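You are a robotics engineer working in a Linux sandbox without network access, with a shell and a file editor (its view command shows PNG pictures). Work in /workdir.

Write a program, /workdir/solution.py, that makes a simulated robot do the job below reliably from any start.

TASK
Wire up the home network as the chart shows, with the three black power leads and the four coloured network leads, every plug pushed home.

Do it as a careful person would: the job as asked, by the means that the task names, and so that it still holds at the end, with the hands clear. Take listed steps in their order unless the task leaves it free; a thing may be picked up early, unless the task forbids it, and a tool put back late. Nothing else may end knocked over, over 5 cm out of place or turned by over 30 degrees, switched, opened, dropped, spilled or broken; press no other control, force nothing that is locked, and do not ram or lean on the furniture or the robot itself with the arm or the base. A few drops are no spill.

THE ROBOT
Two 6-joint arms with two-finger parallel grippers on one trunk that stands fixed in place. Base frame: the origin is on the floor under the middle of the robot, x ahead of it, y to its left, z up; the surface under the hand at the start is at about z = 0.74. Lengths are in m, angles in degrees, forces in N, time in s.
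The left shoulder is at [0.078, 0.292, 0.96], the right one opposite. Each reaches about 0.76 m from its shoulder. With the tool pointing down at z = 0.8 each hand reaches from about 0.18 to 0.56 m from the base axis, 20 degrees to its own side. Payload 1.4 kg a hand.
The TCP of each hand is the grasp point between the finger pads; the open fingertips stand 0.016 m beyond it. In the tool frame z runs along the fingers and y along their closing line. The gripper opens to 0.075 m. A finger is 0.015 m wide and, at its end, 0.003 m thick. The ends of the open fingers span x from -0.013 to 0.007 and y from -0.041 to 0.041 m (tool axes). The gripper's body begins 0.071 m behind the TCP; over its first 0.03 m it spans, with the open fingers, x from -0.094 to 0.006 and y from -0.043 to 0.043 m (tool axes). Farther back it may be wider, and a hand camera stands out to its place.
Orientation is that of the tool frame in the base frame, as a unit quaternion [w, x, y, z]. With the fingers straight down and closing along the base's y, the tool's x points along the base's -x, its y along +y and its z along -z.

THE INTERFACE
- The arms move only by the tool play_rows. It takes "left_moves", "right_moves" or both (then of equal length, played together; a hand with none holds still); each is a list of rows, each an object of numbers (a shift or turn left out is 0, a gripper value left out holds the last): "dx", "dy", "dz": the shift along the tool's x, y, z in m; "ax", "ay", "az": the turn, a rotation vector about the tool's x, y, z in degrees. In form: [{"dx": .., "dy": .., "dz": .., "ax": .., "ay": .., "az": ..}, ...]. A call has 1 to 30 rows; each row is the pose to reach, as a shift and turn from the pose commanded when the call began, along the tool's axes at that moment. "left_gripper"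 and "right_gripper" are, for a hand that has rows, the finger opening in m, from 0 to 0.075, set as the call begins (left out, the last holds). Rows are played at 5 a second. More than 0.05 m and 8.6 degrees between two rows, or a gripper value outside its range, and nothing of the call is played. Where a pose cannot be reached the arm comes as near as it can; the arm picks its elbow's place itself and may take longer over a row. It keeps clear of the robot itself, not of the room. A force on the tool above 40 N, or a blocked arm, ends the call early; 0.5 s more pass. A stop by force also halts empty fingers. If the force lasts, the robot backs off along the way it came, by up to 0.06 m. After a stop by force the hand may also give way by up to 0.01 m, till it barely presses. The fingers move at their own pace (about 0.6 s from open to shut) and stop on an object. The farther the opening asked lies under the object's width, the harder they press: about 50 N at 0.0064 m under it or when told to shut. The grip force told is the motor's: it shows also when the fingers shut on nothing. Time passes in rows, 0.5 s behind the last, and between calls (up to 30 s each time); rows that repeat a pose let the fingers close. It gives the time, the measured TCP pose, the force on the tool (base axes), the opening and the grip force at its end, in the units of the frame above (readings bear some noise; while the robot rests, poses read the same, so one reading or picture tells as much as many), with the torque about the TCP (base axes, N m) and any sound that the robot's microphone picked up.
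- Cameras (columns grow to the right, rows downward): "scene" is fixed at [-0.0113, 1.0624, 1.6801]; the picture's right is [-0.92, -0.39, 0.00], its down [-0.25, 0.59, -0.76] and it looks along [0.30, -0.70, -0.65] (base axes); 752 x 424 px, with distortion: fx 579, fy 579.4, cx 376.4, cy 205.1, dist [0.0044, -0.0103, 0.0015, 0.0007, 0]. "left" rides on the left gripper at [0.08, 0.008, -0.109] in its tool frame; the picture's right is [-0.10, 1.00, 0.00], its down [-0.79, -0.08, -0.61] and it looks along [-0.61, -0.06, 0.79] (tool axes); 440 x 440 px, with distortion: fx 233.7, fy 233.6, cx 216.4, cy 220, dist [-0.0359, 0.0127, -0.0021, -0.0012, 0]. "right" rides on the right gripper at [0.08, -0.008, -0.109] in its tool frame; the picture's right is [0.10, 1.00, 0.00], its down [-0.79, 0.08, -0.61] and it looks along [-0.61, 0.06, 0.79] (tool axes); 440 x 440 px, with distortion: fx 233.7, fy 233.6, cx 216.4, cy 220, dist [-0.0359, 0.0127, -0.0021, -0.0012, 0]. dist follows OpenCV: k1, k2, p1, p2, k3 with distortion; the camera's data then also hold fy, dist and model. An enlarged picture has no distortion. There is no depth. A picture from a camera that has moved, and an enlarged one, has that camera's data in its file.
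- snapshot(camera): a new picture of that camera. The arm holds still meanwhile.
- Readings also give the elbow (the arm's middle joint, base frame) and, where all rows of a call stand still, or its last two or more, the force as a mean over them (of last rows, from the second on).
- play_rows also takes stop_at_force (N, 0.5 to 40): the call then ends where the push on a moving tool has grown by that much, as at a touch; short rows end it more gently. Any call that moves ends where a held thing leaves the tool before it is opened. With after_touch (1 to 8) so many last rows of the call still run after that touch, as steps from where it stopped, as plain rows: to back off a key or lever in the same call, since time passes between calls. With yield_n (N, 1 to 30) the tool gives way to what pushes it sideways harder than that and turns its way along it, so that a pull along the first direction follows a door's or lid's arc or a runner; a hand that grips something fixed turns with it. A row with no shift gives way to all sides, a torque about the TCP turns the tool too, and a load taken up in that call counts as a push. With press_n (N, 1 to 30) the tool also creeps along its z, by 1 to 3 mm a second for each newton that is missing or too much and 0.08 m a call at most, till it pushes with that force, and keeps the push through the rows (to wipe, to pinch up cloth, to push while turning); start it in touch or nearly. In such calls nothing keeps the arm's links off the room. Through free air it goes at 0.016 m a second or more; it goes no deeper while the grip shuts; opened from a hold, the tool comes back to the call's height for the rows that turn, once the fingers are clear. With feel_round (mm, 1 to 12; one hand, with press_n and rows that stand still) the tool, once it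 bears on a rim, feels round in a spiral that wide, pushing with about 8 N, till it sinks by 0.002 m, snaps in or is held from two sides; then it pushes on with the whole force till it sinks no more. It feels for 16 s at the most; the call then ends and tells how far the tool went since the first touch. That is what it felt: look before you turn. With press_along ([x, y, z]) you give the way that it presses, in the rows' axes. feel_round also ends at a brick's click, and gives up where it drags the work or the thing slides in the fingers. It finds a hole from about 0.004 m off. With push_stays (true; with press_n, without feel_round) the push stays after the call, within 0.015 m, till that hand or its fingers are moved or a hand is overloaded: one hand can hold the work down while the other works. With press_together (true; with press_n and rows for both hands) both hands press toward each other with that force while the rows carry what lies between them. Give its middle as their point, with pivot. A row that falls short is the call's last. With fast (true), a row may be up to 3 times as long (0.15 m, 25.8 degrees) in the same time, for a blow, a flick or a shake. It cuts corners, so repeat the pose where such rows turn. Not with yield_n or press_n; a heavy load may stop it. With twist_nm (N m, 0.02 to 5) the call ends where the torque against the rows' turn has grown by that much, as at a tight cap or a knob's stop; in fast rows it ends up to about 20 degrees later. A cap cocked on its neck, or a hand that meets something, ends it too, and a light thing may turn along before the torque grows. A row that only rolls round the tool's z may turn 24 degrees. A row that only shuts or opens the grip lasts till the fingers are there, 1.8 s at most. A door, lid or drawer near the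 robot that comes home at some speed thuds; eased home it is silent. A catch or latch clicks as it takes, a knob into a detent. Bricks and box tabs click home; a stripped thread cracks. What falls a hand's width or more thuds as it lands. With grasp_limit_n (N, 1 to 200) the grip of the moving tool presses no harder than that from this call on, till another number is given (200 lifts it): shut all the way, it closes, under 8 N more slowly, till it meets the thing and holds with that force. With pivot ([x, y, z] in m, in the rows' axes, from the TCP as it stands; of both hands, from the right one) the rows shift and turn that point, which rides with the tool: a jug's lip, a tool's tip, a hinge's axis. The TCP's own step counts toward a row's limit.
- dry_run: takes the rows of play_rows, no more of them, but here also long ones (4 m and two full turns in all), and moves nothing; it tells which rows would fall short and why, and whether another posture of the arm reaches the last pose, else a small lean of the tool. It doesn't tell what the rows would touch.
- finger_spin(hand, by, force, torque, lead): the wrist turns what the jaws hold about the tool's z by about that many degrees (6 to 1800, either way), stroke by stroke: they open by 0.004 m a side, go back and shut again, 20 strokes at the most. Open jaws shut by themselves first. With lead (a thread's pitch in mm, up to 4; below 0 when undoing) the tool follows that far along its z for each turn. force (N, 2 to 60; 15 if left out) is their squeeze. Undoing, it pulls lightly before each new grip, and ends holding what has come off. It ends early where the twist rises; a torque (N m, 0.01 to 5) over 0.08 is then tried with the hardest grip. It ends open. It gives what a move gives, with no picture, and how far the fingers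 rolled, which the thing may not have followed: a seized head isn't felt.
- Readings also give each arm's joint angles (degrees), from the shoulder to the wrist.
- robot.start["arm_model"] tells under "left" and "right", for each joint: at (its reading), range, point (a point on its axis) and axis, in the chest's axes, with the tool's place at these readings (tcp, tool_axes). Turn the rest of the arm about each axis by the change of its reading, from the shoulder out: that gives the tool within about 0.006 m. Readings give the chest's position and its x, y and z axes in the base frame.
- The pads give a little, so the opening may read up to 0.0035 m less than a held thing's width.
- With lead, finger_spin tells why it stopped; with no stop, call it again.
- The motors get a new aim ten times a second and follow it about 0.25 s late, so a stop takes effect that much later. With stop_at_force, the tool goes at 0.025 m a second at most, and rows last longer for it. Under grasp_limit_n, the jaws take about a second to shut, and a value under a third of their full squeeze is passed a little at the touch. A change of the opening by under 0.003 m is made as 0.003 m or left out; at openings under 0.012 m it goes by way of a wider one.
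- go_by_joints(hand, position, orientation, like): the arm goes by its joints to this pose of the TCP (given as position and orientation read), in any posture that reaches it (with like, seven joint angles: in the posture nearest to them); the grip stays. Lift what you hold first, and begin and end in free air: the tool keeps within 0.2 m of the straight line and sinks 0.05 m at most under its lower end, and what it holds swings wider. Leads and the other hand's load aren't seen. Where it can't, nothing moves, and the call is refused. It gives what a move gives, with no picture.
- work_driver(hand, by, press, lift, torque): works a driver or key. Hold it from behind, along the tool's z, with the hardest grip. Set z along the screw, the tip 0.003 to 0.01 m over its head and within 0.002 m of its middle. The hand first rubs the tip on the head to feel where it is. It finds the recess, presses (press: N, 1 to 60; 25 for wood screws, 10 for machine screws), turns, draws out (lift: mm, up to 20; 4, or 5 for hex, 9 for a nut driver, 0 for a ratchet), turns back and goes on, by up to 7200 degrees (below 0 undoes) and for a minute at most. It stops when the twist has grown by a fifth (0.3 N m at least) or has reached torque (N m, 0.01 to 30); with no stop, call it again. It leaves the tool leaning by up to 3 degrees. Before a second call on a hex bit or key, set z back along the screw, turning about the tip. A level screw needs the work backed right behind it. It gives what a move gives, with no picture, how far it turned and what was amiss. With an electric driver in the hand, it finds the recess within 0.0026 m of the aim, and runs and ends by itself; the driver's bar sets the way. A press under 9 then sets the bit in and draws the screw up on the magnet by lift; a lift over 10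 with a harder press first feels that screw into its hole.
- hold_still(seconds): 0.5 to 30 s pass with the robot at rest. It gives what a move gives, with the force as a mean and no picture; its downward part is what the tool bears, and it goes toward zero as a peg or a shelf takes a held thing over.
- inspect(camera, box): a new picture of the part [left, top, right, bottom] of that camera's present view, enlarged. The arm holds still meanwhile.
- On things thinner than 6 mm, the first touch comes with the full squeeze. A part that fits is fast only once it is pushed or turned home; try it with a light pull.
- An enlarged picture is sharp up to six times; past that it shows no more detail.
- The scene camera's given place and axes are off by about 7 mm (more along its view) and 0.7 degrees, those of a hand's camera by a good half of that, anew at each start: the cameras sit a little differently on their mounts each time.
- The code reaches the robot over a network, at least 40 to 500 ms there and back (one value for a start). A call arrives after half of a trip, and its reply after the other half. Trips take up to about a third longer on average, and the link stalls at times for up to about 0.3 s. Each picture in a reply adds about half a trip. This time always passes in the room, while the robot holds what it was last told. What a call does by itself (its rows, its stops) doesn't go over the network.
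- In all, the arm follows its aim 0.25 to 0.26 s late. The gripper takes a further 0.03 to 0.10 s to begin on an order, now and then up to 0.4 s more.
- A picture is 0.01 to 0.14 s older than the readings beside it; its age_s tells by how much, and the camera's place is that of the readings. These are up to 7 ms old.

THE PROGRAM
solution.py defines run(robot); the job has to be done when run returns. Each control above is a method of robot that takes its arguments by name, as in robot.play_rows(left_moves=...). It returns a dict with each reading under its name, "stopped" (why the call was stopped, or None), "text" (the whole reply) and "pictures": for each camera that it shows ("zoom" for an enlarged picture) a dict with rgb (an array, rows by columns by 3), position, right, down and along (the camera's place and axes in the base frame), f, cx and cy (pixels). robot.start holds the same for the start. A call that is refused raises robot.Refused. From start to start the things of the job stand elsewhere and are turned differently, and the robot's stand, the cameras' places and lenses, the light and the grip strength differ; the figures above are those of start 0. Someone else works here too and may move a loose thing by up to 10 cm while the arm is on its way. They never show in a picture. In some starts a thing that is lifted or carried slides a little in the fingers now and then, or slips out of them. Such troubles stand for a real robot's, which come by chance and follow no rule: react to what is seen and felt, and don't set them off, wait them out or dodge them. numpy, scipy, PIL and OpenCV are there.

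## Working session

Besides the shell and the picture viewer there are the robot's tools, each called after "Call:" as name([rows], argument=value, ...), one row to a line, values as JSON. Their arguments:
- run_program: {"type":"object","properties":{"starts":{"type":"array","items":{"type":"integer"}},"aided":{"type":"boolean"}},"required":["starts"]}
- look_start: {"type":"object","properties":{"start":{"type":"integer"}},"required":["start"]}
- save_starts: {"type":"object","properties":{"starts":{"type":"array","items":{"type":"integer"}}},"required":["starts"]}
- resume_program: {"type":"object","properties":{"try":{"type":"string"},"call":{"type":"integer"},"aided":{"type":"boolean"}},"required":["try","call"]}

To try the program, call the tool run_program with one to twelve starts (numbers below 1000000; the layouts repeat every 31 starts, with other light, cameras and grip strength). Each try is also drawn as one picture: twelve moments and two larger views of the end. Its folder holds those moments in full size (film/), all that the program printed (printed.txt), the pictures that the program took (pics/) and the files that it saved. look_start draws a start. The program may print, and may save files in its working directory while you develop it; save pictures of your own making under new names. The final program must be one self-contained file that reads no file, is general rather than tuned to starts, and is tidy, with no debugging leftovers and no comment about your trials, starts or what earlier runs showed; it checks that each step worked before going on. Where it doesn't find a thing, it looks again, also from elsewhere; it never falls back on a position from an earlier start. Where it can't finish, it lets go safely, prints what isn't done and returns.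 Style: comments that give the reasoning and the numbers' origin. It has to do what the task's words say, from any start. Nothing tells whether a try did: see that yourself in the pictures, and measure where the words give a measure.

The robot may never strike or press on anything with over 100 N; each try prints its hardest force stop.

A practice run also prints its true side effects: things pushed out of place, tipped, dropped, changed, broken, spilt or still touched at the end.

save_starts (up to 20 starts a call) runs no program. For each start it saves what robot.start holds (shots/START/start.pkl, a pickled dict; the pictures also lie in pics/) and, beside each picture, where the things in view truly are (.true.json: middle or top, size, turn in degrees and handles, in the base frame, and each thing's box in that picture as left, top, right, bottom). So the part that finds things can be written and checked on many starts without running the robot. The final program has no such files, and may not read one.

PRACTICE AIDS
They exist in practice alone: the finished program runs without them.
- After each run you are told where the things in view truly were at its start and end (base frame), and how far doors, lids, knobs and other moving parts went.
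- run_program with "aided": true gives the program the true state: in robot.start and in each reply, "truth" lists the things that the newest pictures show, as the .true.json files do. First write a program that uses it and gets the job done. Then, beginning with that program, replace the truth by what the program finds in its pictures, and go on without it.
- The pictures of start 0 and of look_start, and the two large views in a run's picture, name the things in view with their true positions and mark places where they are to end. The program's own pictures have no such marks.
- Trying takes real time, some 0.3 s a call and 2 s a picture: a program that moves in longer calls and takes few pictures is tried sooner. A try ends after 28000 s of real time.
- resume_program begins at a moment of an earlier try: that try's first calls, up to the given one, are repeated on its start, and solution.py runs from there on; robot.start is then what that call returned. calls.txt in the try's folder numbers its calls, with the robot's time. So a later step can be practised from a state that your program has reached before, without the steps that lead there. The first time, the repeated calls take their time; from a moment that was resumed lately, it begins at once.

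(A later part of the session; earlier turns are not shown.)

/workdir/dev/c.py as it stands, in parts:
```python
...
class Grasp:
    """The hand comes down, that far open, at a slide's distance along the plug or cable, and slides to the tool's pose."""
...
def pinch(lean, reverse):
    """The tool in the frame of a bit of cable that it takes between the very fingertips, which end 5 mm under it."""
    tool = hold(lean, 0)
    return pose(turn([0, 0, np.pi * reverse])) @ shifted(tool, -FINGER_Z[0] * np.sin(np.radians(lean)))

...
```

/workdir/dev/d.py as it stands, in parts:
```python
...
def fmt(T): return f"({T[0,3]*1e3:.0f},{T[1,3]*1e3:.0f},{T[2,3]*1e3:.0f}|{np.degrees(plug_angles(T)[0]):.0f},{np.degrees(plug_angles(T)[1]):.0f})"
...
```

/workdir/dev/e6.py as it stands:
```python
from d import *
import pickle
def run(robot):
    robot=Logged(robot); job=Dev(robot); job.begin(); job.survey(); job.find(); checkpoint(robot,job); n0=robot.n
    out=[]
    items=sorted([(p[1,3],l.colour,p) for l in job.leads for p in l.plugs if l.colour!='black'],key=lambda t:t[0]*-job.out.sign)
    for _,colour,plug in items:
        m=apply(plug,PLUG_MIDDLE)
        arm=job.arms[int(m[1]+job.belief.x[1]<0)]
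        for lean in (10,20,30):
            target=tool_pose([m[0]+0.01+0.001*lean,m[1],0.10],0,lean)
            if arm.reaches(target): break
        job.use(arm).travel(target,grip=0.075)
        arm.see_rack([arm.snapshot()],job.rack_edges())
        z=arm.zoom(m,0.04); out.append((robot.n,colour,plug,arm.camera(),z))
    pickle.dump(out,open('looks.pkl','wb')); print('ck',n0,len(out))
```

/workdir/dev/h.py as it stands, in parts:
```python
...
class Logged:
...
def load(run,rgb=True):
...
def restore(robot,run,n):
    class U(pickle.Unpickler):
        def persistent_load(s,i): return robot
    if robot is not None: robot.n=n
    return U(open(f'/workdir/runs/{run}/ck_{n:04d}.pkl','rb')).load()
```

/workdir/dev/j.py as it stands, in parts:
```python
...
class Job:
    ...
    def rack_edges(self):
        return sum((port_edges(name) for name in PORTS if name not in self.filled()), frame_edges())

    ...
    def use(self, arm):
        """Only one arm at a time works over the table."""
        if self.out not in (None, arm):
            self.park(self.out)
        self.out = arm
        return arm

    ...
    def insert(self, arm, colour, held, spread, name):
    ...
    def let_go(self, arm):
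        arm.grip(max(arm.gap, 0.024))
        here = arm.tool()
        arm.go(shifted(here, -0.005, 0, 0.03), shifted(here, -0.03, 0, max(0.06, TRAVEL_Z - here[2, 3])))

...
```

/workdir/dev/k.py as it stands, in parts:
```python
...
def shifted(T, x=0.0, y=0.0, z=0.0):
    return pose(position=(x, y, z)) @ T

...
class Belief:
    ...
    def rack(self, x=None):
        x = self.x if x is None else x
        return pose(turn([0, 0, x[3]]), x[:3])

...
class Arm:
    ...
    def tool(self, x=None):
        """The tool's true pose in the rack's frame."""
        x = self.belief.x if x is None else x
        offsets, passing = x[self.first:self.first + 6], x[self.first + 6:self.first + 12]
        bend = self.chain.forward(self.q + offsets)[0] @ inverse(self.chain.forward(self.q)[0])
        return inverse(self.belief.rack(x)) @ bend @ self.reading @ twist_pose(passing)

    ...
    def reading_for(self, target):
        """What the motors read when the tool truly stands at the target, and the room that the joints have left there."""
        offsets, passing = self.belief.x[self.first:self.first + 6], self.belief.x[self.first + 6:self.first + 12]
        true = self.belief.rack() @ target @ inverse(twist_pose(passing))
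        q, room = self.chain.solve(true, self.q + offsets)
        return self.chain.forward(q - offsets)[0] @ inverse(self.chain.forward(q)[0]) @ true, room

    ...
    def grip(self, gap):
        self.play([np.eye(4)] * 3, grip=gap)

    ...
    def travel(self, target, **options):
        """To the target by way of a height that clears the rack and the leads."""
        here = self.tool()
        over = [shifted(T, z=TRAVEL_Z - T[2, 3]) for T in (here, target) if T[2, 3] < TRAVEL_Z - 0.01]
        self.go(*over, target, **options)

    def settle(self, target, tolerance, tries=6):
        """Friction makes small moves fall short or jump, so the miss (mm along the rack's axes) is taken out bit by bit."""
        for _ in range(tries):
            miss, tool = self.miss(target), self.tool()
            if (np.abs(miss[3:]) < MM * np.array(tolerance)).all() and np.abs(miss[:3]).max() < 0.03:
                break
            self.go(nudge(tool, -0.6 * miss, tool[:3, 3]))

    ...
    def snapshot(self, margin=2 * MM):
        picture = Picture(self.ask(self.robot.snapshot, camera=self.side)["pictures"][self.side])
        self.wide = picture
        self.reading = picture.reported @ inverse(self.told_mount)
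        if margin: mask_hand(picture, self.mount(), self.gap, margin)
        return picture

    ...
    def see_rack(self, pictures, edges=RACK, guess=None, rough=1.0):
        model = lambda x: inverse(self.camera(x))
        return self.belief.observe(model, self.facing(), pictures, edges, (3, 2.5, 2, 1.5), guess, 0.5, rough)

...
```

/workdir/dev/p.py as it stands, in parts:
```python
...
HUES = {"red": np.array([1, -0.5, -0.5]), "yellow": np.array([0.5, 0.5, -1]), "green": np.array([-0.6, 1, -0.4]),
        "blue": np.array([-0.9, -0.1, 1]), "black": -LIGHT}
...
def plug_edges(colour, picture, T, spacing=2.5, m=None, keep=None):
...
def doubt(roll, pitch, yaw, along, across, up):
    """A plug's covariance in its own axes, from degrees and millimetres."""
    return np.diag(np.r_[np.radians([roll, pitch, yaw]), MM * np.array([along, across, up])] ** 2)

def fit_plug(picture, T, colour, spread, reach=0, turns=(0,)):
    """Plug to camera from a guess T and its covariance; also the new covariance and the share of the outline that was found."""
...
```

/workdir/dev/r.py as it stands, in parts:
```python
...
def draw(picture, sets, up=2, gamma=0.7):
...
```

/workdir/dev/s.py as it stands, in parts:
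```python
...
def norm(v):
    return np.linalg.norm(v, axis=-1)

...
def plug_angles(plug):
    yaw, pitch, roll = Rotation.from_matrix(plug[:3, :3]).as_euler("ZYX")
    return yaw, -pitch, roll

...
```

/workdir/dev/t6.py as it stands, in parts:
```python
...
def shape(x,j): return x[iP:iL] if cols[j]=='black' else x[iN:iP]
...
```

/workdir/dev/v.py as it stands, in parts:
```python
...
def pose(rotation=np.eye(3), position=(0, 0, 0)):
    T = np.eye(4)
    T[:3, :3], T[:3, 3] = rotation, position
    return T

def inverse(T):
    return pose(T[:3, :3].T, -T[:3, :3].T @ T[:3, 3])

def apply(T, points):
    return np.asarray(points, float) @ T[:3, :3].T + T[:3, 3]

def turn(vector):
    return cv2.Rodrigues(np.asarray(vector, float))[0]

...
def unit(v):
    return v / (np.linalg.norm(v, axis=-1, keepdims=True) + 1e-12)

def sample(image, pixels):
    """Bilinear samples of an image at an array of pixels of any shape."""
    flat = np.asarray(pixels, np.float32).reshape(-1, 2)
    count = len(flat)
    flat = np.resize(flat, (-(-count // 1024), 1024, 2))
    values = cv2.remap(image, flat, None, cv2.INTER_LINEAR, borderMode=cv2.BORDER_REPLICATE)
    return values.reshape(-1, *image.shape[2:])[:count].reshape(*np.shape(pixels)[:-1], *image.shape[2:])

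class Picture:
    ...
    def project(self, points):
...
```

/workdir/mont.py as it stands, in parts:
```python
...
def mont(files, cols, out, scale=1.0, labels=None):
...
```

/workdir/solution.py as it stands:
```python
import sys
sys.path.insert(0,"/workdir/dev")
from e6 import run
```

Call:
run_program(starts=[9,15,16,17,18,19,20,21,22,24])

```text
start 9: the program ran to its end; ended at 115 s after 97 calls; force stops 0; side effects: none; picture: runs/020_start9/film.png
truly, at the start (base frame, m): network lead middle [0.361, 0.282, 0.743]; network plug middle [0.452, 0.336, 0.746], turned -72.0 degrees; network plug middle [0.468, 0.289, 0.746], turned -73.0 degrees; power lead middle [0.404, 0.19, 0.743]; power plug middle [0.509, 0.207, 0.746], turned -91.0 degrees; power plug middle [0.505, 0.153, 0.746], turned -98.0 degrees; power lead middle [0.41, 0.05, 0.743]; power plug middle [0.501, 0.107, 0.746], turned -71.0 degrees; power plug middle [0.517, 0.055, 0.746], turned -74.0 degrees; network lead middle [0.354, -0.031, 0.744]; network plug middle [0.458, -0.033, 0.746], turned 96.0 degrees; network plug middle [0.441, -0.075, 0.748], turned 55.0 degrees; power lead middle [0.403, -0.176, 0.743]; power plug middle [0.5, -0.132, 0.746], turned -80.0 degrees; power plug middle [0.509, -0.186, 0.746], turned -80.0 degrees; network lead middle [0.298, -0.215, 0.747]
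truly, at the end (base frame, m): network lead middle [0.361, 0.282, 0.743]; network plug middle [0.452, 0.336, 0.746], turned -72.0 degrees; network plug middle [0.468, 0.289, 0.746], turned -73.0 degrees; power lead middle [0.404, 0.19, 0.743]; power plug middle [0.509, 0.207, 0.746], turned -91.0 degrees; power plug middle [0.505, 0.153, 0.746], turned -98.0 degrees; power lead middle [0.41, 0.05, 0.743]; power plug middle [0.501, 0.107, 0.746], turned -71.0 degrees; power plug middle [0.517, 0.055, 0.746], turned -74.0 degrees; network lead middle [0.354, -0.031, 0.744]; network plug middle [0.458, -0.033, 0.746], turned 96.0 degrees; network plug middle [0.441, -0.075, 0.748], turned 55.0 degrees; power lead middle [0.403, -0.176, 0.743]; power plug middle [0.5, -0.132, 0.746], turned -80.0 degrees; power plug middle [0.509, -0.186, 0.746], turned -80.0 degrees; network lead middle [0.298, -0.215, 0.747]
ck 72 8

start 15: the program ran to its end; ended at 135 s after 97 calls; force stops 0; side effects: none; picture: runs/020_start15/film.png
truly, at the start (base frame, m): network lead middle [0.299, 0.419, 0.743]; network plug middle [0.405, 0.435, 0.746], turned -96.0 degrees; network plug middle [0.399, 0.381, 0.746], turned -96.0 degrees; power lead middle [0.358, 0.334, 0.743]; power plug middle [0.462, 0.309, 0.746], turned -118.0 degrees; power plug middle [0.437, 0.261, 0.746], turned -118.0 degrees; power lead middle [0.349, 0.221, 0.743]; power plug middle [0.456, 0.223, 0.746], turned -103.0 degrees; power plug middle [0.444, 0.171, 0.746], turned -103.0 degrees; network lead middle [0.327, 0.135, 0.743]; network plug middle [0.431, 0.108, 0.746], turned -119.0 degrees; network plug middle [0.405, 0.061, 0.746], turned -119.0 degrees; power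 lead middle [0.289, -0.007, 0.743]; power plug middle [0.396, 0.008, 0.746], turned -92.0 degrees; power plug middle [0.388, -0.043, 0.746], turned -95.0 degrees; network lead middle [0.302, -0.076, 0.744]
truly, at the end (base frame, m): network lead middle [0.299, 0.419, 0.743]; network plug middle [0.405, 0.435, 0.746], turned -96.0 degrees; network plug middle [0.399, 0.381, 0.746], turned -96.0 degrees; power lead middle [0.358, 0.334, 0.743]; power plug middle [0.462, 0.309, 0.746], turned -118.0 degrees; power plug middle [0.437, 0.261, 0.746], turned -118.0 degrees; power lead middle [0.349, 0.221, 0.743]; power plug middle [0.456, 0.223, 0.746], turned -103.0 degrees; power plug middle [0.444, 0.171, 0.746], turned -103.0 degrees; network lead middle [0.327, 0.135, 0.743]; network plug middle [0.431, 0.108, 0.746], turned -119.0 degrees; network plug middle [0.405, 0.061, 0.746], turned -119.0 degrees; power lead middle [0.289, -0.007, 0.743]; power plug middle [0.396, 0.008, 0.746], turned -92.0 degrees; power plug middle [0.388, -0.043, 0.746], turned -95.0 degrees; network lead middle [0.302, -0.076, 0.744]
ck 72 8

start 16: the program ran to its end; ended at 122 s after 97 calls; force stops 0; side effects: none; picture: runs/020_start16/film.png
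truly, at the start (base frame, m): network lead middle [0.347, 0.302, 0.743]; network plug middle [0.439, 0.357, 0.746], turned -74.0 degrees; network plug middle [0.454, 0.305, 0.746], turned -73.0 degrees; power lead middle [0.323, 0.217, 0.743]; power plug middle [0.424, 0.253, 0.746], turned -85.0 degrees; power plug middle [0.429, 0.199, 0.746], turned -85.0 degrees; power lead middle [0.364, 0.12, 0.743]; power plug middle [0.467, 0.147, 0.746], turned -90.0 degrees; power plug middle [0.467, 0.093, 0.746], turned -90.0 degrees; network lead middle [0.354, 0.011, 0.743]; network plug middle [0.458, 0.041, 0.746], turned -88.0 degrees; network plug middle [0.459, -0.013, 0.746], turned -88.0 degrees; power lead middle [0.347, -0.14, 0.743]; power plug middle [0.424, -0.065, 0.746], turned -60.0 degrees; power plug middle [0.45, -0.112, 0.746], turned -60.0 degrees; network lead middle [0.268, -0.148, 0.744]
truly, at the end (base frame, m): network lead middle [0.347, 0.302, 0.743]; network plug middle [0.439, 0.357, 0.746], turned -74.0 degrees; network plug middle [0.454, 0.305, 0.746], turned -73.0 degrees; power lead middle [0.323, 0.217, 0.743]; power plug middle [0.424, 0.253, 0.746], turned -85.0 degrees; power plug middle [0.429, 0.199, 0.746], turned -85.0 degrees; power lead middle [0.364, 0.12, 0.743]; power plug middle [0.467, 0.147, 0.746], turned -90.0 degrees; power plug middle [0.467, 0.093, 0.746], turned -90.0 degrees; network lead middle [0.354, 0.011, 0.743]; network plug middle [0.458, 0.041, 0.746], turned -88.0 degrees; network plug middle [0.459, -0.013, 0.746], turned -88.0 degrees; power lead middle [0.347, -0.14, 0.743]; power plug middle [0.424, -0.065, 0.746], turned -60.0 degrees; power plug middle [0.45, -0.112, 0.746], turned -60.0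 degrees; network lead middle [0.268, -0.148, 0.744]
ck 72 8

start 17: the program ran to its end; ended at 115 s after 97 calls; force stops 0; side effects: none; picture: runs/020_start17/film.png
truly, at the start (base frame, m): network lead middle [0.374, 0.257, 0.743]; network plug middle [0.45, 0.333, 0.746], turned -60.0 degrees; network plug middle [0.478, 0.287, 0.746], turned -60.0 degrees; power lead middle [0.404, 0.18, 0.743]; power plug middle [0.503, 0.219, 0.746], turned -83.0 degrees; power plug middle [0.51, 0.165, 0.746], turned -83.0 degrees; power lead middle [0.412, 0.092, 0.743]; power plug middle [0.519, 0.1, 0.746], turned -100.0 degrees; power plug middle [0.509, 0.047, 0.746], turned -100.0 degrees; network lead middle [0.371, -0.06, 0.743]; network plug middle [0.459, 0.003, 0.746], turned -69.0 degrees; network plug middle [0.478, -0.047, 0.746], turned -69.0 degrees; power lead middle [0.405, -0.13, 0.744]; power plug middle [0.5, -0.098, 0.746], turned -78.0 degrees; power plug middle [0.512, -0.15, 0.746], turned -78.0 degrees; network lead middle [0.305, -0.159, 0.743]
truly, at the end (base frame, m): network lead middle [0.374, 0.257, 0.743]; network plug middle [0.45, 0.333, 0.746], turned -60.0 degrees; network plug middle [0.478, 0.287, 0.746], turned -60.0 degrees; power lead middle [0.404, 0.18, 0.743]; power plug middle [0.503, 0.219, 0.746], turned -83.0 degrees; power plug middle [0.51, 0.165, 0.746], turned -83.0 degrees; power lead middle [0.412, 0.092, 0.743]; power plug middle [0.519, 0.1, 0.746], turned -100.0 degrees; power plug middle [0.509, 0.047, 0.746], turned -100.0 degrees; network lead middle [0.371, -0.06, 0.743]; network plug middle [0.459, 0.003, 0.746], turned -69.0 degrees; network plug middle [0.478, -0.047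, 0.746], turned -69.0 degrees; power lead middle [0.405, -0.13, 0.744]; power plug middle [0.5, -0.098, 0.746], turned -78.0 degrees; power plug middle [0.512, -0.15, 0.746], turned -78.0 degrees; network lead middle [0.305, -0.159, 0.743]
ck 72 8

start 18: the program ran to its end; ended at 132 s after 97 calls; force stops 0; side effects: none; picture: runs/020_start18/film.png
truly, at the start (base frame, m): network lead middle [0.321, 0.236, 0.743]; network plug middle [0.422, 0.273, 0.746], turned -85.0 degrees; network plug middle [0.428, 0.219, 0.746], turned -85.0 degrees; power lead middle [0.319, 0.142, 0.743]; power plug middle [0.425, 0.158, 0.746], turned -96.0 degrees; power plug middle [0.419, 0.105, 0.746], turned -96.0 degrees; power lead middle [0.354, 0.016, 0.743]; power plug middle [0.458, 0.044, 0.746], turned -90.0 degrees; power plug middle [0.458, -0.011, 0.746], turned -90.0 degrees; network lead middle [0.295, 0.001, 0.745]; network plug middle [0.399, 0.033, 0.746], turned -87.0 degrees; network plug middle [0.4, -0.021, 0.746], turned -87.0 degrees; power lead middle [0.266, -0.127, 0.743]; power plug middle [0.353, -0.066, 0.746], turned -70.0 degrees; power plug middle [0.372, -0.117, 0.746], turned -70.0 degrees; network lead middle [0.273, -0.302, 0.743]
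truly, at the end (base frame, m): network lead middle [0.321, 0.236, 0.743]; network plug middle [0.422, 0.273, 0.746], turned -85.0 degrees; network plug middle [0.428, 0.219, 0.746], turned -85.0 degrees; power lead middle [0.319, 0.142, 0.743]; power plug middle [0.425, 0.158, 0.746], turned -96.0 degrees; power plug middle [0.419, 0.105, 0.746], turned -96.0 degrees; power lead middle [0.354, 0.016, 0.743]; power plug middle [0.458, 0.044, 0.746], turned -90.0 degrees; power plug middle [0.458, -0.011, 0.746], turned -90.0 degrees; network lead middle [0.295, 0.001, 0.745]; network plug middle [0.399, 0.033, 0.746], turned -87.0 degrees; network plug middle [0.4, -0.021, 0.746], turned -87.0 degrees; power lead middle [0.266, -0.127, 0.743]; power plug middle [0.353, -0.066, 0.746], turned -70.0 degrees; power plug middle [0.372, -0.117, 0.746], turned -70.0 degrees; network lead middle [0.273, -0.302, 0.743]
ck 72 8

start 19: the program ran to its end; ended at 138 s after 97 calls; force stops 0; side effects: none; picture: runs/020_start19/film.png
truly, at the start (base frame, m): network lead middle [0.383, 0.409, 0.743]; network plug middle [0.49, 0.401, 0.746], turned -109.0 degrees; network plug middle [0.473, 0.35, 0.746], turned -109.0 degrees; power lead middle [0.394, 0.212, 0.743]; power plug middle [0.48, 0.275, 0.746], turned -68.0 degrees; power plug middle [0.5, 0.225, 0.746], turned -68.0 degrees; power lead middle [0.4, 0.137, 0.743]; power plug middle [0.497, 0.181, 0.746], turned -78.0 degrees; power plug middle [0.507, 0.127, 0.746], turned -84.0 degrees; network lead middle [0.383, 0.027, 0.743]; network plug middle [0.479, 0.075, 0.746], turned -78.0 degrees; network plug middle [0.491, 0.022, 0.746], turned -80.0 degrees; power lead middle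 [0.339, -0.078, 0.743]; power plug middle [0.426, -0.017, 0.746], turned -70.0 degrees; power plug middle [0.445, -0.068, 0.746], turned -70.0 degrees; network lead middle [0.378, -0.218, 0.743]
truly, at the end (base frame, m): network lead middle [0.383, 0.409, 0.743]; network plug middle [0.49, 0.401, 0.746], turned -109.0 degrees; network plug middle [0.473, 0.35, 0.746], turned -109.0 degrees; power lead middle [0.394, 0.212, 0.743]; power plug middle [0.48, 0.275, 0.746], turned -68.0 degrees; power plug middle [0.5, 0.225, 0.746], turned -68.0 degrees; power lead middle [0.4, 0.137, 0.743]; power plug middle [0.497, 0.181, 0.746], turned -78.0 degrees; power plug middle [0.507, 0.127, 0.746], turned -84.0 degrees; network lead middle [0.383, 0.027, 0.743]; network plug middle [0.479, 0.075, 0.746], turned -78.0 degrees; network plug middle [0.491, 0.022, 0.746], turned -80.0 degrees; power lead middle [0.339, -0.078, 0.743]; power plug middle [0.426, -0.017, 0.746], turned -70.0 degrees; power plug middle [0.445, -0.068, 0.746], turned -70.0 degrees; network lead middle [0.378, -0.218, 0.743]
ck 72 8

start 20: the program ran to its end; ended at 148 s after 97 calls; force stops 0; side effects: none; picture: runs/020_start20/film.png
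truly, at the start (base frame, m): network lead middle [0.335, 0.274, 0.745]; network plug middle [0.413, 0.349, 0.746], turned -60.0 degrees; network plug middle [0.439, 0.3, 0.746], turned -61.0 degrees; power lead middle [0.406, 0.25, 0.743]; power plug middle [0.512, 0.26, 0.746], turned -99.0 degrees; power plug middle [0.503, 0.207, 0.746], turned -99.0 degrees; power lead middle [0.409, 0.111, 0.743]; power plug middle [0.51, 0.147, 0.746], turned -85.0 degrees; power plug middle [0.515, 0.093, 0.746], turned -85.0 degrees; network lead middle [0.381, 0.009, 0.743]; network plug middle [0.481, 0.047, 0.746], turned -83.0 degrees; network plug middle [0.488, -0.006, 0.746], turned -83.0 degrees; power lead middle [0.368, -0.092, 0.743]; power plug middle [0.458, -0.046, 0.746], turned -82.0 degrees; power plug middle [0.481, -0.1, 0.746], turned -83.0 degrees; network lead middle [0.347, -0.121, 0.745]
truly, at the end (base frame, m): network lead middle [0.335, 0.274, 0.745]; network plug middle [0.413, 0.349, 0.746], turned -60.0 degrees; network plug middle [0.439, 0.3, 0.746], turned -61.0 degrees; power lead middle [0.406, 0.25, 0.743]; power plug middle [0.512, 0.26, 0.746], turned -99.0 degrees; power plug middle [0.503, 0.207, 0.746], turned -99.0 degrees; power lead middle [0.409, 0.111, 0.743]; power plug middle [0.51, 0.147, 0.746], turned -85.0 degrees; power plug middle [0.515, 0.093, 0.746], turned -85.0 degrees; network lead middle [0.381, 0.009, 0.743]; network plug middle [0.481, 0.047, 0.746], turned -83.0 degrees; network plug middle [0.488, -0.006, 0.746], turned -83.0 degrees; power lead middle [0.368, -0.092, 0.743]; power plug middle [0.458, -0.046, 0.746], turned -82.0 degrees; power plug middle [0.481, -0.1, 0.746], turned -83.0 degrees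; network lead middle [0.347, -0.121, 0.745]
ck 72 8

start 21: the program ran to its end; ended at 128 s after 97 calls; force stops 0; side effects: none; picture: runs/020_start21/film.png
truly, at the start (base frame, m): network lead middle [0.319, 0.407, 0.743]; network plug middle [0.399, 0.479, 0.746], turned -63.0 degrees; network plug middle [0.424, 0.431, 0.746], turned -63.0 degrees; power lead middle [0.338, 0.284, 0.743]; power plug middle [0.421, 0.352, 0.746], turned -65.0 degrees; power plug middle [0.444, 0.303, 0.746], turned -65.0 degrees; power lead middle [0.368, 0.202, 0.748]; power plug middle [0.468, 0.24, 0.746], turned -89.0 degrees; power plug middle [0.469, 0.185, 0.746], turned -89.0 degrees; network lead middle [0.285, 0.169, 0.743]; network plug middle [0.393, 0.177, 0.746], turned -100.0 degrees; network plug middle [0.383, 0.124, 0.746], turned -100.0 degrees; power lead middle [0.319, 0.008, 0.743]; power plug middle [0.406, 0.07, 0.746], turned -68.0 degrees; power plug middle [0.425, 0.02, 0.746], turned -68.0 degrees; network lead middle [0.252, -0.089, 0.743]
truly, at the end (base frame, m): network lead middle [0.319, 0.407, 0.743]; network plug middle [0.399, 0.479, 0.746], turned -63.0 degrees; network plug middle [0.424, 0.431, 0.746], turned -63.0 degrees; power lead middle [0.338, 0.284, 0.743]; power plug middle [0.421, 0.352, 0.746], turned -65.0 degrees; power plug middle [0.444, 0.303, 0.746], turned -65.0 degrees; power lead middle [0.368, 0.202, 0.748]; power plug middle [0.468, 0.24, 0.746], turned -89.0 degrees; power plug middle [0.469, 0.185, 0.746], turned -89.0 degrees; network lead middle [0.285, 0.169, 0.743]; network plug middle [0.393, 0.177, 0.746], turned -100.0 degrees; network plug middle [0.383, 0.124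, 0.746], turned -100.0 degrees; power lead middle [0.319, 0.008, 0.743]; power plug middle [0.406, 0.07, 0.746], turned -68.0 degrees; power plug middle [0.425, 0.02, 0.746], turned -68.0 degrees; network lead middle [0.252, -0.089, 0.743]
ck 72 8

start 22: the program ran to its end; ended at 157 s after 97 calls; force stops 0; side effects: none; picture: runs/020_start22/film.png
truly, at the start (base frame, m): network lead middle [0.353, 0.377, 0.743]; network plug middle [0.45, 0.423, 0.746], turned -79.0 degrees; network plug middle [0.46, 0.37, 0.746], turned -79.0 degrees; power lead middle [0.332, 0.222, 0.744]; power plug middle [0.405, 0.293, 0.746], turned -63.0 degrees; power plug middle [0.439, 0.251, 0.746], turned -64.0 degrees; power lead middle [0.342, 0.186, 0.744]; power plug middle [0.446, 0.213, 0.746], turned -88.0 degrees; power plug middle [0.445, 0.158, 0.746], turned -92.0 degrees; network lead middle [0.345, 0.109, 0.743]; network plug middle [0.453, 0.109, 0.746], turned -105.0 degrees; network plug middle [0.44, 0.056, 0.746], turned -105.0 degrees; power lead middle [0.331, -0.056, 0.743]; power plug middle [0.415, 0.009, 0.746], turned -67.0 degrees; power plug middle [0.436, -0.041, 0.746], turned -67.0 degrees; network lead middle [0.272, -0.08, 0.745]
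truly, at the end (base frame, m): network lead middle [0.353, 0.377, 0.743]; network plug middle [0.45, 0.423, 0.746], turned -79.0 degrees; network plug middle [0.46, 0.37, 0.746], turned -79.0 degrees; power lead middle [0.332, 0.222, 0.744]; power plug middle [0.405, 0.293, 0.746], turned -63.0 degrees; power plug middle [0.439, 0.251, 0.746], turned -64.0 degrees; power lead middle [0.342, 0.186, 0.744]; power plug middle [0.446, 0.213, 0.746], turned -88.0 degrees; power plug middle [0.445, 0.158, 0.746], turned -92.0 degrees; network lead middle [0.345, 0.109, 0.743]; network plug middle [0.453, 0.109, 0.746], turned -105.0 degrees; network plug middle [0.44, 0.056, 0.746], turned -105.0 degrees; power lead middle [0.331, -0.056, 0.743]; power plug middle [0.415, 0.009, 0.746], turned -67.0 degrees; power plug middle [0.436, -0.041, 0.746], turned -67.0 degrees; network lead middle [0.272, -0.08, 0.745]
ck 72 8

start 24: the program ran to its end; ended at 120 s after 97 calls; force stops 0; side effects: none; picture: runs/020_start24/film.png
truly, at the start (base frame, m): network lead middle [0.348, 0.253, 0.745]; network plug middle [0.438, 0.307, 0.746], turned -72.0 degrees; network plug middle [0.455, 0.269, 0.746], turned -70.0 degrees; power lead middle [0.377, 0.206, 0.743]; power plug middle [0.483, 0.18, 0.746], turned -114.0 degrees; power plug middle [0.455, 0.135, 0.746], turned -116.0 degrees; power lead middle [0.407, 0.092, 0.743]; power plug middle [0.511, 0.126, 0.746], turned -91.0 degrees; power plug middle [0.509, 0.072, 0.746], turned -92.0 degrees; network lead middle [0.348, 0.024, 0.743]; network plug middle [0.456, 0.011, 0.746], turned -111.0 degrees; network plug middle [0.436, -0.039, 0.746], turned -111.0 degrees; power lead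 middle [0.389, -0.074, 0.743]; power plug middle [0.494, -0.093, 0.746], turned -115.0 degrees; power plug middle [0.471, -0.142, 0.746], turned -115.0 degrees; network lead middle [0.334, -0.181, 0.743]
truly, at the end (base frame, m): power lead middle [0.377, 0.206, 0.743]; power plug middle [0.483, 0.18, 0.746], turned -114.0 degrees; power plug middle [0.455, 0.135, 0.746], turned -116.0 degrees; power lead middle [0.407, 0.092, 0.743]; power plug middle [0.511, 0.126, 0.746], turned -91.0 degrees; power plug middle [0.509, 0.072, 0.746], turned -92.0 degrees; network lead middle [0.348, 0.024, 0.743]; network plug middle [0.456, 0.011, 0.746], turned -111.0 degrees; network plug middle [0.436, -0.039, 0.746], turned -111.0 degrees; power lead middle [0.389, -0.074, 0.743]; power plug middle [0.494, -0.093, 0.746], turned -115.0 degrees; power plug middle [0.471, -0.142, 0.746], turned -115.0 degrees; network lead middle [0.334, -0.181, 0.743]; network plug middle [0.44, -0.203, 0.746], turned -116.0 degrees; network plug middle [0.416, -0.251, 0.746], turned -116.0 degrees; network lead middle [0.396, -0.316, 0.743]
ck 72 8
```

```bash
cd /workdir/runs; for d in 020_*; do echo "$d $(cat $d/notes.txt | cut -d' ' -f2- | sed 's/\[ *0\.[45][^]]*\]//' | tr '\n' '|' | cut -c1-160)"; done; cd ../dev; cat > t20.py <<'E'
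from d import *
import pickle,sys
sys.path.insert(0,'/workdir'); from mont import mont
ims=[];labs=[]
for f in sorted(glob.glob('/workdir/runs/018_*/looks.pkl')+glob.glob('/workdir/runs/020_*/looks.pkl')):
    run=f.split('/')[3]
    if run in('018_start2','018_start9'): continue
    seen=set()
    for n,colour,plug,cam,z in pickle.load(open(f,'rb')):
        if colour in seen: continue
        seen.add(colour)
        c=z.project(apply(inverse(cam)@plug,[0.003,0,0])); ims.append(cv2.getRectSubPix(z.rgb,(150,190),tuple(map(float,c)))[...,::-1]); labs.append(run[9:])
mont(ims,16,'/workdir/tmp/a.png',0.65,labs)
E
rm -f ../tmp/a.png; python t20.py
```

```text
020_start15 calibrated 3 5 |calibrated 3 5 |
020_start16 calibrated 3 5 |calibrated 3 5 |
020_start17 calibrated 3 5 |calibrated 3 5 |
020_start18 calibrated 3 5 |calibrated 3 5 |
020_start19 calibrated 3 5 |calibrated 3 5 |
020_start20 calibrated 3 5 |calibrated 3 5 |
020_start21 calibrated 3 5 |calibrated 3 5 |
020_start22 calibrated 3 5 |calibrated 3 5 |find black [(1.6), (1.6), (1.33)] 0.01|
020_start24 calibrated 3 5 |calibrated 3 5 |
020_start9 calibrated 3 5 |calibrated 3 5 |
```

View /workdir/tmp/a.png

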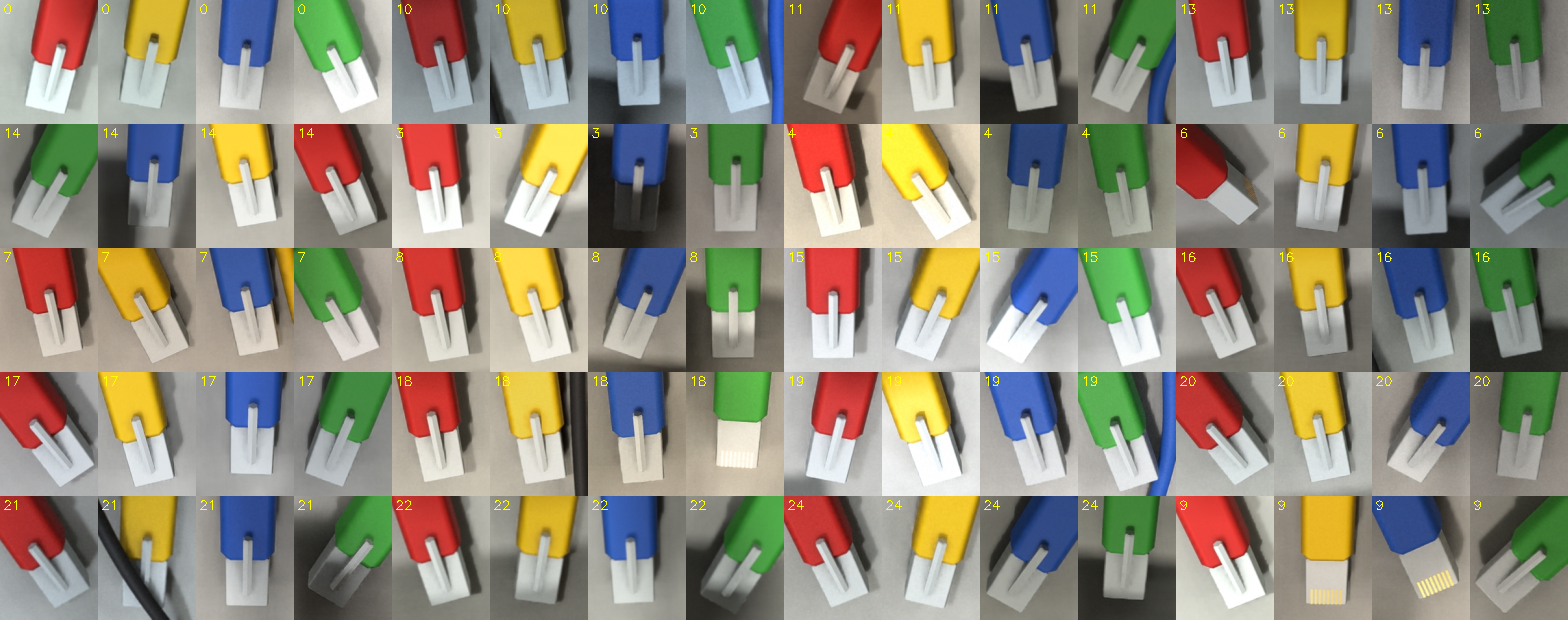

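```bash
cd /workdir
cat > dev/e7.py <<'E'
from d import *
import sys
sys.path.insert(0,'/workdir'); from mont import mont
def scene(job,robot,point,half=0.16):
    p=Picture(job.robot.start['pictures']['scene']) if 'scene' in (job.robot.start.get('pictures') or {}) else None
    if not hasattr(job,'scene'): job.scene=Picture(robot.snapshot(camera='scene')['pictures']['scene'])
    p=job.scene; L=apply(inverse(p.reported)@job.belief.rack(),point); c=p.project(L); r=half/np.linalg.norm(L)*p.focal[0]
    return robot.inspect(camera='scene',box=[int(c[0]-r),int(c[1]-r),int(c[0]+r),int(c[1]+r)])['pictures']['zoom']['rgb'][...,::-1]
def run(robot):
    robot=Logged(robot); job=restore(robot,'020_start9',72); job.__class__=Dev
    lead=next(l for l in job.leads if l.colour=='yellow'); c=lead.course
    along=unit(c[49]-c[55]); yaw=np.arctan2(along[1],along[0]); 
    if yaw>0: yaw-=np.pi
    arm=job.arms[0]; frame=pose(turn([0,0,yaw]),np.r_[c[52,:2],0.000]); g=Grasp(frame,pinch(0,False),0.018,0,0)
    mid=(lead.plugs[0][:3,3]+lead.plugs[1][:3,3])/2
    print(c[52],np.degrees(yaw),mid)
    job.use(arm).travel(shifted(g.tool,z=0.05),grip=0.018); arm.see_rack([arm.snapshot()],job.rack_edges())
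    arm.go(shifted(g.tool,z=0.015)); arm.settle(shifted(g.tool,z=0.015),(2,2,3),3); arm.go(g.tool,step=0.008); arm.settle(shifted(g.tool,z=-0.7*MM),(2,2,0.7),3)
    arm.grip(0); arm.grip(0); print('gap',arm.gap)
    look=np.r_[(c[52,:2]+mid[:2])/2,0.08]; ims=[scene(job,robot,look)]
    R=g.tool[:3,:3]; p0=g.tool[:3,3]; d=np.r_[unit(mid[:2]-p0[:2]),0]; L=0.17
    for a in (30,60,90):
        a=np.radians(a); arm.go(pose(R,p0+0.7*L*(1-np.cos(a))*d+[0,0,L*np.sin(a)]),step=0.015); ims.append(scene(job,robot,look))
    top=p0+0.7*L*d+[0,0,L+0.03]; arm.go(pose(R,top)); ims.append(scene(job,robot,look))
    for t in (80,155):
        T=pose(turn([0,0,np.radians(t)])@R,top); print(arm.reading_for(T)[1]); arm.go(T); ims.append(scene(job,robot,look))
    R=T[:3,:3]; d2=-turn([0,0,np.radians(155)])@d; base=top*[1,1,0]+[0,0,p0[2]]
    for a in (70,45,20,0):
        a=np.radians(a); T=pose(R,base-0.7*L*np.cos(a)*d2+[0,0,L*np.sin(a)]); print(arm.reading_for(T)[1]); arm.go(T,step=0.015); ims.append(scene(job,robot,look))
    job.let_go(arm); ims.append(scene(job,robot,look))
    mont(ims,4,'/workdir/tmp/a.png',380/ims[0].shape[1])
E
sed -i 's/from e6/from e7/' solution.py; rm -f tmp/a.png; cd dev; python -c "
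from e7 import *
job=restore(None,'020_start9',72)
for l in job.leads: print(l.colour,[fmt(p) for p in l.plugs],np.round(l.course[52]*1e3))
print(job.belief.x[:4])"
```

```text
red ['(-81,311,6|15,0)', '(-96,357,6|15,1)'] [-255.  283.   11.]
yellow ['(-104,-56,6|-32,-0)', '(-90,-11,6|4,-0)'] [-262.    1.    6.]
green ['(-146,-309,6|-41,0)', '(-188,-344,6|-40,-0)'] [-290. -204.    1.]
blue ['(-143,-196,7|-9,-0)', '(-155,-155,6|30,-0)'] [-316. -199.    5.]
black ['(-42,174,6|-9,0)', '(-36,228,6|-1,0)'] [-216.  223.    2.]
black ['(-47,131,6|20,-0)', '(-32,78,7|17,2)'] [-207.   54.    2.]
black ['(-46,-110,6|10,1)', '(-39,-164,7|8,2)'] [-218. -162.    5.]
[ 0.55 -0.04  0.73 -0.05]
```

Call:
resume_program(try="020_start9", call=72)

```text
start 9: the program ran to its end; ended at 121 s after 34 calls; force stops 0; side effects: none; picture: runs/021_start9/film.png
truly, at the start (base frame, m): network lead middle [0.361, 0.282, 0.743]; network plug middle [0.452, 0.336, 0.746], turned -72.0 degrees; network plug middle [0.468, 0.289, 0.746], turned -73.0 degrees; power lead middle [0.404, 0.19, 0.743]; power plug middle [0.509, 0.207, 0.746], turned -91.0 degrees; power plug middle [0.505, 0.153, 0.746], turned -98.0 degrees; power lead middle [0.41, 0.05, 0.743]; power plug middle [0.501, 0.107, 0.746], turned -71.0 degrees; power plug middle [0.517, 0.055, 0.746], turned -74.0 degrees; network lead middle [0.354, -0.031, 0.744]; network plug middle [0.458, -0.033, 0.746], turned 96.0 degrees; network plug middle [0.441, -0.075, 0.748], turned 55.0 degrees; power lead middle [0.403, -0.176, 0.743]; power plug middle [0.5, -0.132, 0.746], turned -80.0 degrees; power plug middle [0.509, -0.186, 0.746], turned -80.0 degrees; network lead middle [0.298, -0.215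, 0.747]
truly, at the end (base frame, m): network lead middle [0.361, 0.282, 0.743]; network plug middle [0.452, 0.336, 0.746], turned -72.0 degrees; network plug middle [0.468, 0.289, 0.746], turned -73.0 degrees; power lead middle [0.404, 0.19, 0.743]; power plug middle [0.509, 0.207, 0.746], turned -91.0 degrees; power plug middle [0.505, 0.153, 0.746], turned -98.0 degrees; power lead middle [0.41, 0.05, 0.743]; power plug middle [0.501, 0.107, 0.746], turned -71.0 degrees; power plug middle [0.517, 0.055, 0.746], turned -74.0 degrees; network lead middle [0.369, 0.004, 0.745]; network plug middle [0.482, -0.013, 0.746], turned -107.0 degrees; network plug middle [0.451, -0.052, 0.746], turned -104.0 degrees; power lead middle [0.403, -0.176, 0.743]; power plug middle [0.5, -0.132, 0.746], turned -80.0 degrees; power plug middle [0.509, -0.186, 0.746], turned -80.0 degrees; network lead middle [0.298, -0.215, 0.747]
[-0.26  0.    0.01] -95.73167002412583 [-0.1  -0.03  0.01]
gap 0.0032
-1.0
-1.0
0.2294703064965482
0.34421574871105864
0.34144075515128125
0.3406542534438872
```

View /workdir/tmp/a.png

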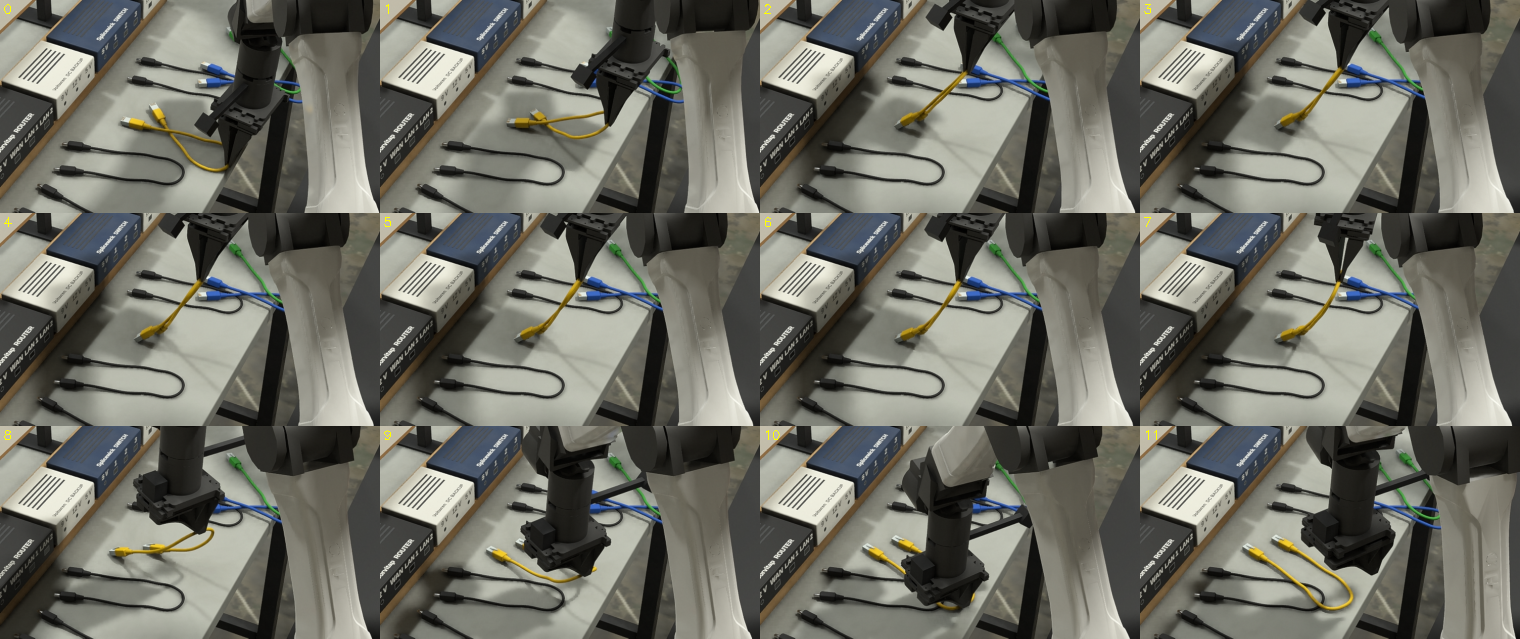

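```bash
cd /workdir; rm -f tmp/a.png; python - <<'E'
import sys,cv2,glob
sys.path.insert(0,'/workdir'); from mont import mont
r='/workdir/runs/'
a=[cv2.imread(glob.glob(r+x+'/top*.jpg')[0]) for x in ('020_start9','020_start18','020_start22')]
s=cv2.imread(sorted(glob.glob(r+'018_start6/pics/*scene.png'))[0])
mont([a[0][:,380:900],a[1][:,440:960],a[2][:,80:600],cv2.resize(s[230:345,310:470],None,fx=3.2,fy=3.2,interpolation=cv2.INTER_CUBIC)],4,'/workdir/tmp/a.png',0.75)
E
```

```text
(no output)
```

View /workdir/tmp/a.png

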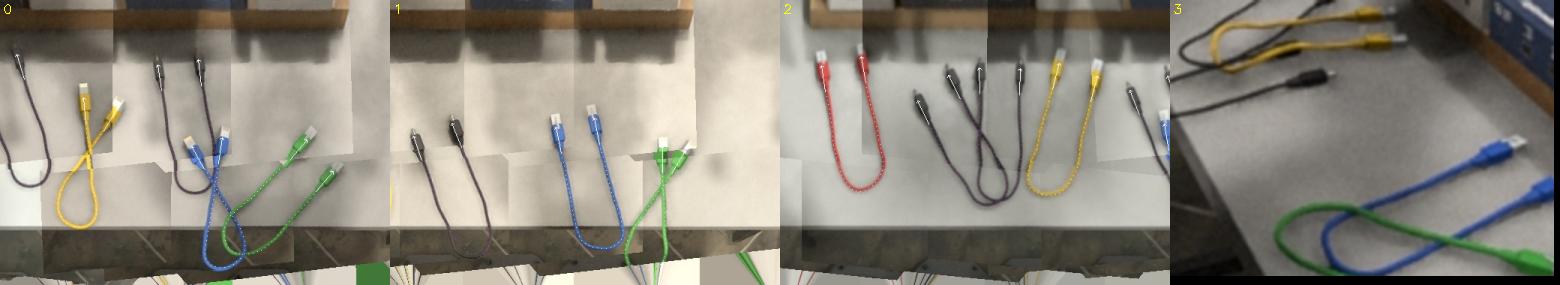

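```bash
cd /workdir/dev; cat >> p.py <<'E'

def rolled(plug, angle):
    return plug @ pose(turn([angle, 0, 0]))

def find_latch(picture, T, colour):
    """A network plug's grey latch reaches back over its coloured body. Gives the roll from T at which such a stripe shows, or None."""
    hue, angles = unit(HUES[colour] - HUES[colour].mean()), np.radians(np.arange(-60, 61, 3))
    def tint(points):
        return sample(picture.log, picture.project(points)) @ hue
    sideways = 2.4 * MM * unit(np.cross(T[:3, 0], T[:3, 3]))
    latch = np.array([apply(rolled(T, angle), LATCH) for angle in angles])
    body = np.median(tint(apply(T, np.outer(np.linspace(-20, -8, 7), [MM, 0, 0]))))
    stripe = np.mean(np.minimum(tint(latch + sideways), tint(latch - sideways)) - tint(latch), 1) / max(body, 0.3)
    if DEBUG_LATCH is not None: DEBUG_LATCH.append(stripe.max())  #DEV
    return angles[stripe.argmax()] if stripe.max() > 0.25 else None

LATCH = MM * np.array([(-2, 0, 7.6), (-3, 0, 7.9), (-4, 0, 8.2), (-5, 0, 8.5)])
DEBUG_LATCH = None  #DEV

def fit_lying_plug(picture, T, colour, spread, reach):
    """As fit_plug, for a plug that the twist in its cable may have rolled; also whether it is fit to be plugged in from there."""
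    def attempt(T, reach, turns):
        return fit_plug(picture, T, colour, spread, reach, turns)
    fits = [attempt(rolled(T, angle), reach, (-0.12, 0, 0.12)) for angle in np.radians([0, -23, 23, 45])]
    best = fits[np.argmax([share for _, _, share in fits] + np.array([0.05, 0, 0, 0]))]
    if colour == "black":
        return (*best, True)
    angle = find_latch(picture, best[0], colour)
    if angle is None:
        return (*best, False)
    return (*(attempt(rolled(best[0], angle), 0, ()) if abs(angle) > 0.25 else best), True)
E
cat > t21.py <<'E'
from d import *
import pickle,sys,p
sys.path.insert(0,'/workdir'); from mont import mont
p.DEBUG_LATCH=[]
ims=[];labs=[];rows=[];t=time.time()
for f in sorted(glob.glob('/workdir/runs/018_*/looks.pkl')+glob.glob('/workdir/runs/020_*/looks.pkl')):
    run=f.split('/')[3]
    if run in('018_start2','018_start9'): continue
    for n,colour,plug,cam,z in pickle.load(open(f,'rb')):
        T,_,share,ok=fit_lying_plug(z,inverse(cam)@plug,colour,doubt(5,4,6,3,3,1.2),0.0075)
        roll=np.degrees(plug_angles(cam@T)[2]); s=p.DEBUG_LATCH[-1]; rows.append((s,roll,share))
        if s<0.45 or abs(roll)>12 or share<0.6:
            im=draw(z,[(plug_edges(colour,z,T,6),T,(255,255,255))],1)[...,::-1].copy()
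            for q in z.project(apply(T,LATCH)): cv2.circle(im,tuple(q.round().astype(int)),1,(255,0,255),-1)
            ims.append(im[60:380,100:340]); labs.append(f'{run[9:]} s{s:.2f} r{roll:.0f} {share:.2f}')
rows=np.array(rows); print(len(rows),np.percentile(rows,[0,3,6,10,50,90,100],axis=0).T,time.time()-t)
mont(ims[:24],8,'/workdir/tmp/a.png',0.75,labs)
E
rm -f ../tmp/a.png; python t21.py
```

```text
160 [[ -0.04   0.01   0.6    0.71   0.81   0.93   1.13]
 [-14.91  -1.58  -1.18  -0.64   0.1    0.69  13.99]
 [  0.6    0.91   0.93   0.93   0.95   0.98   1.  ]] 82.62878155708313
```

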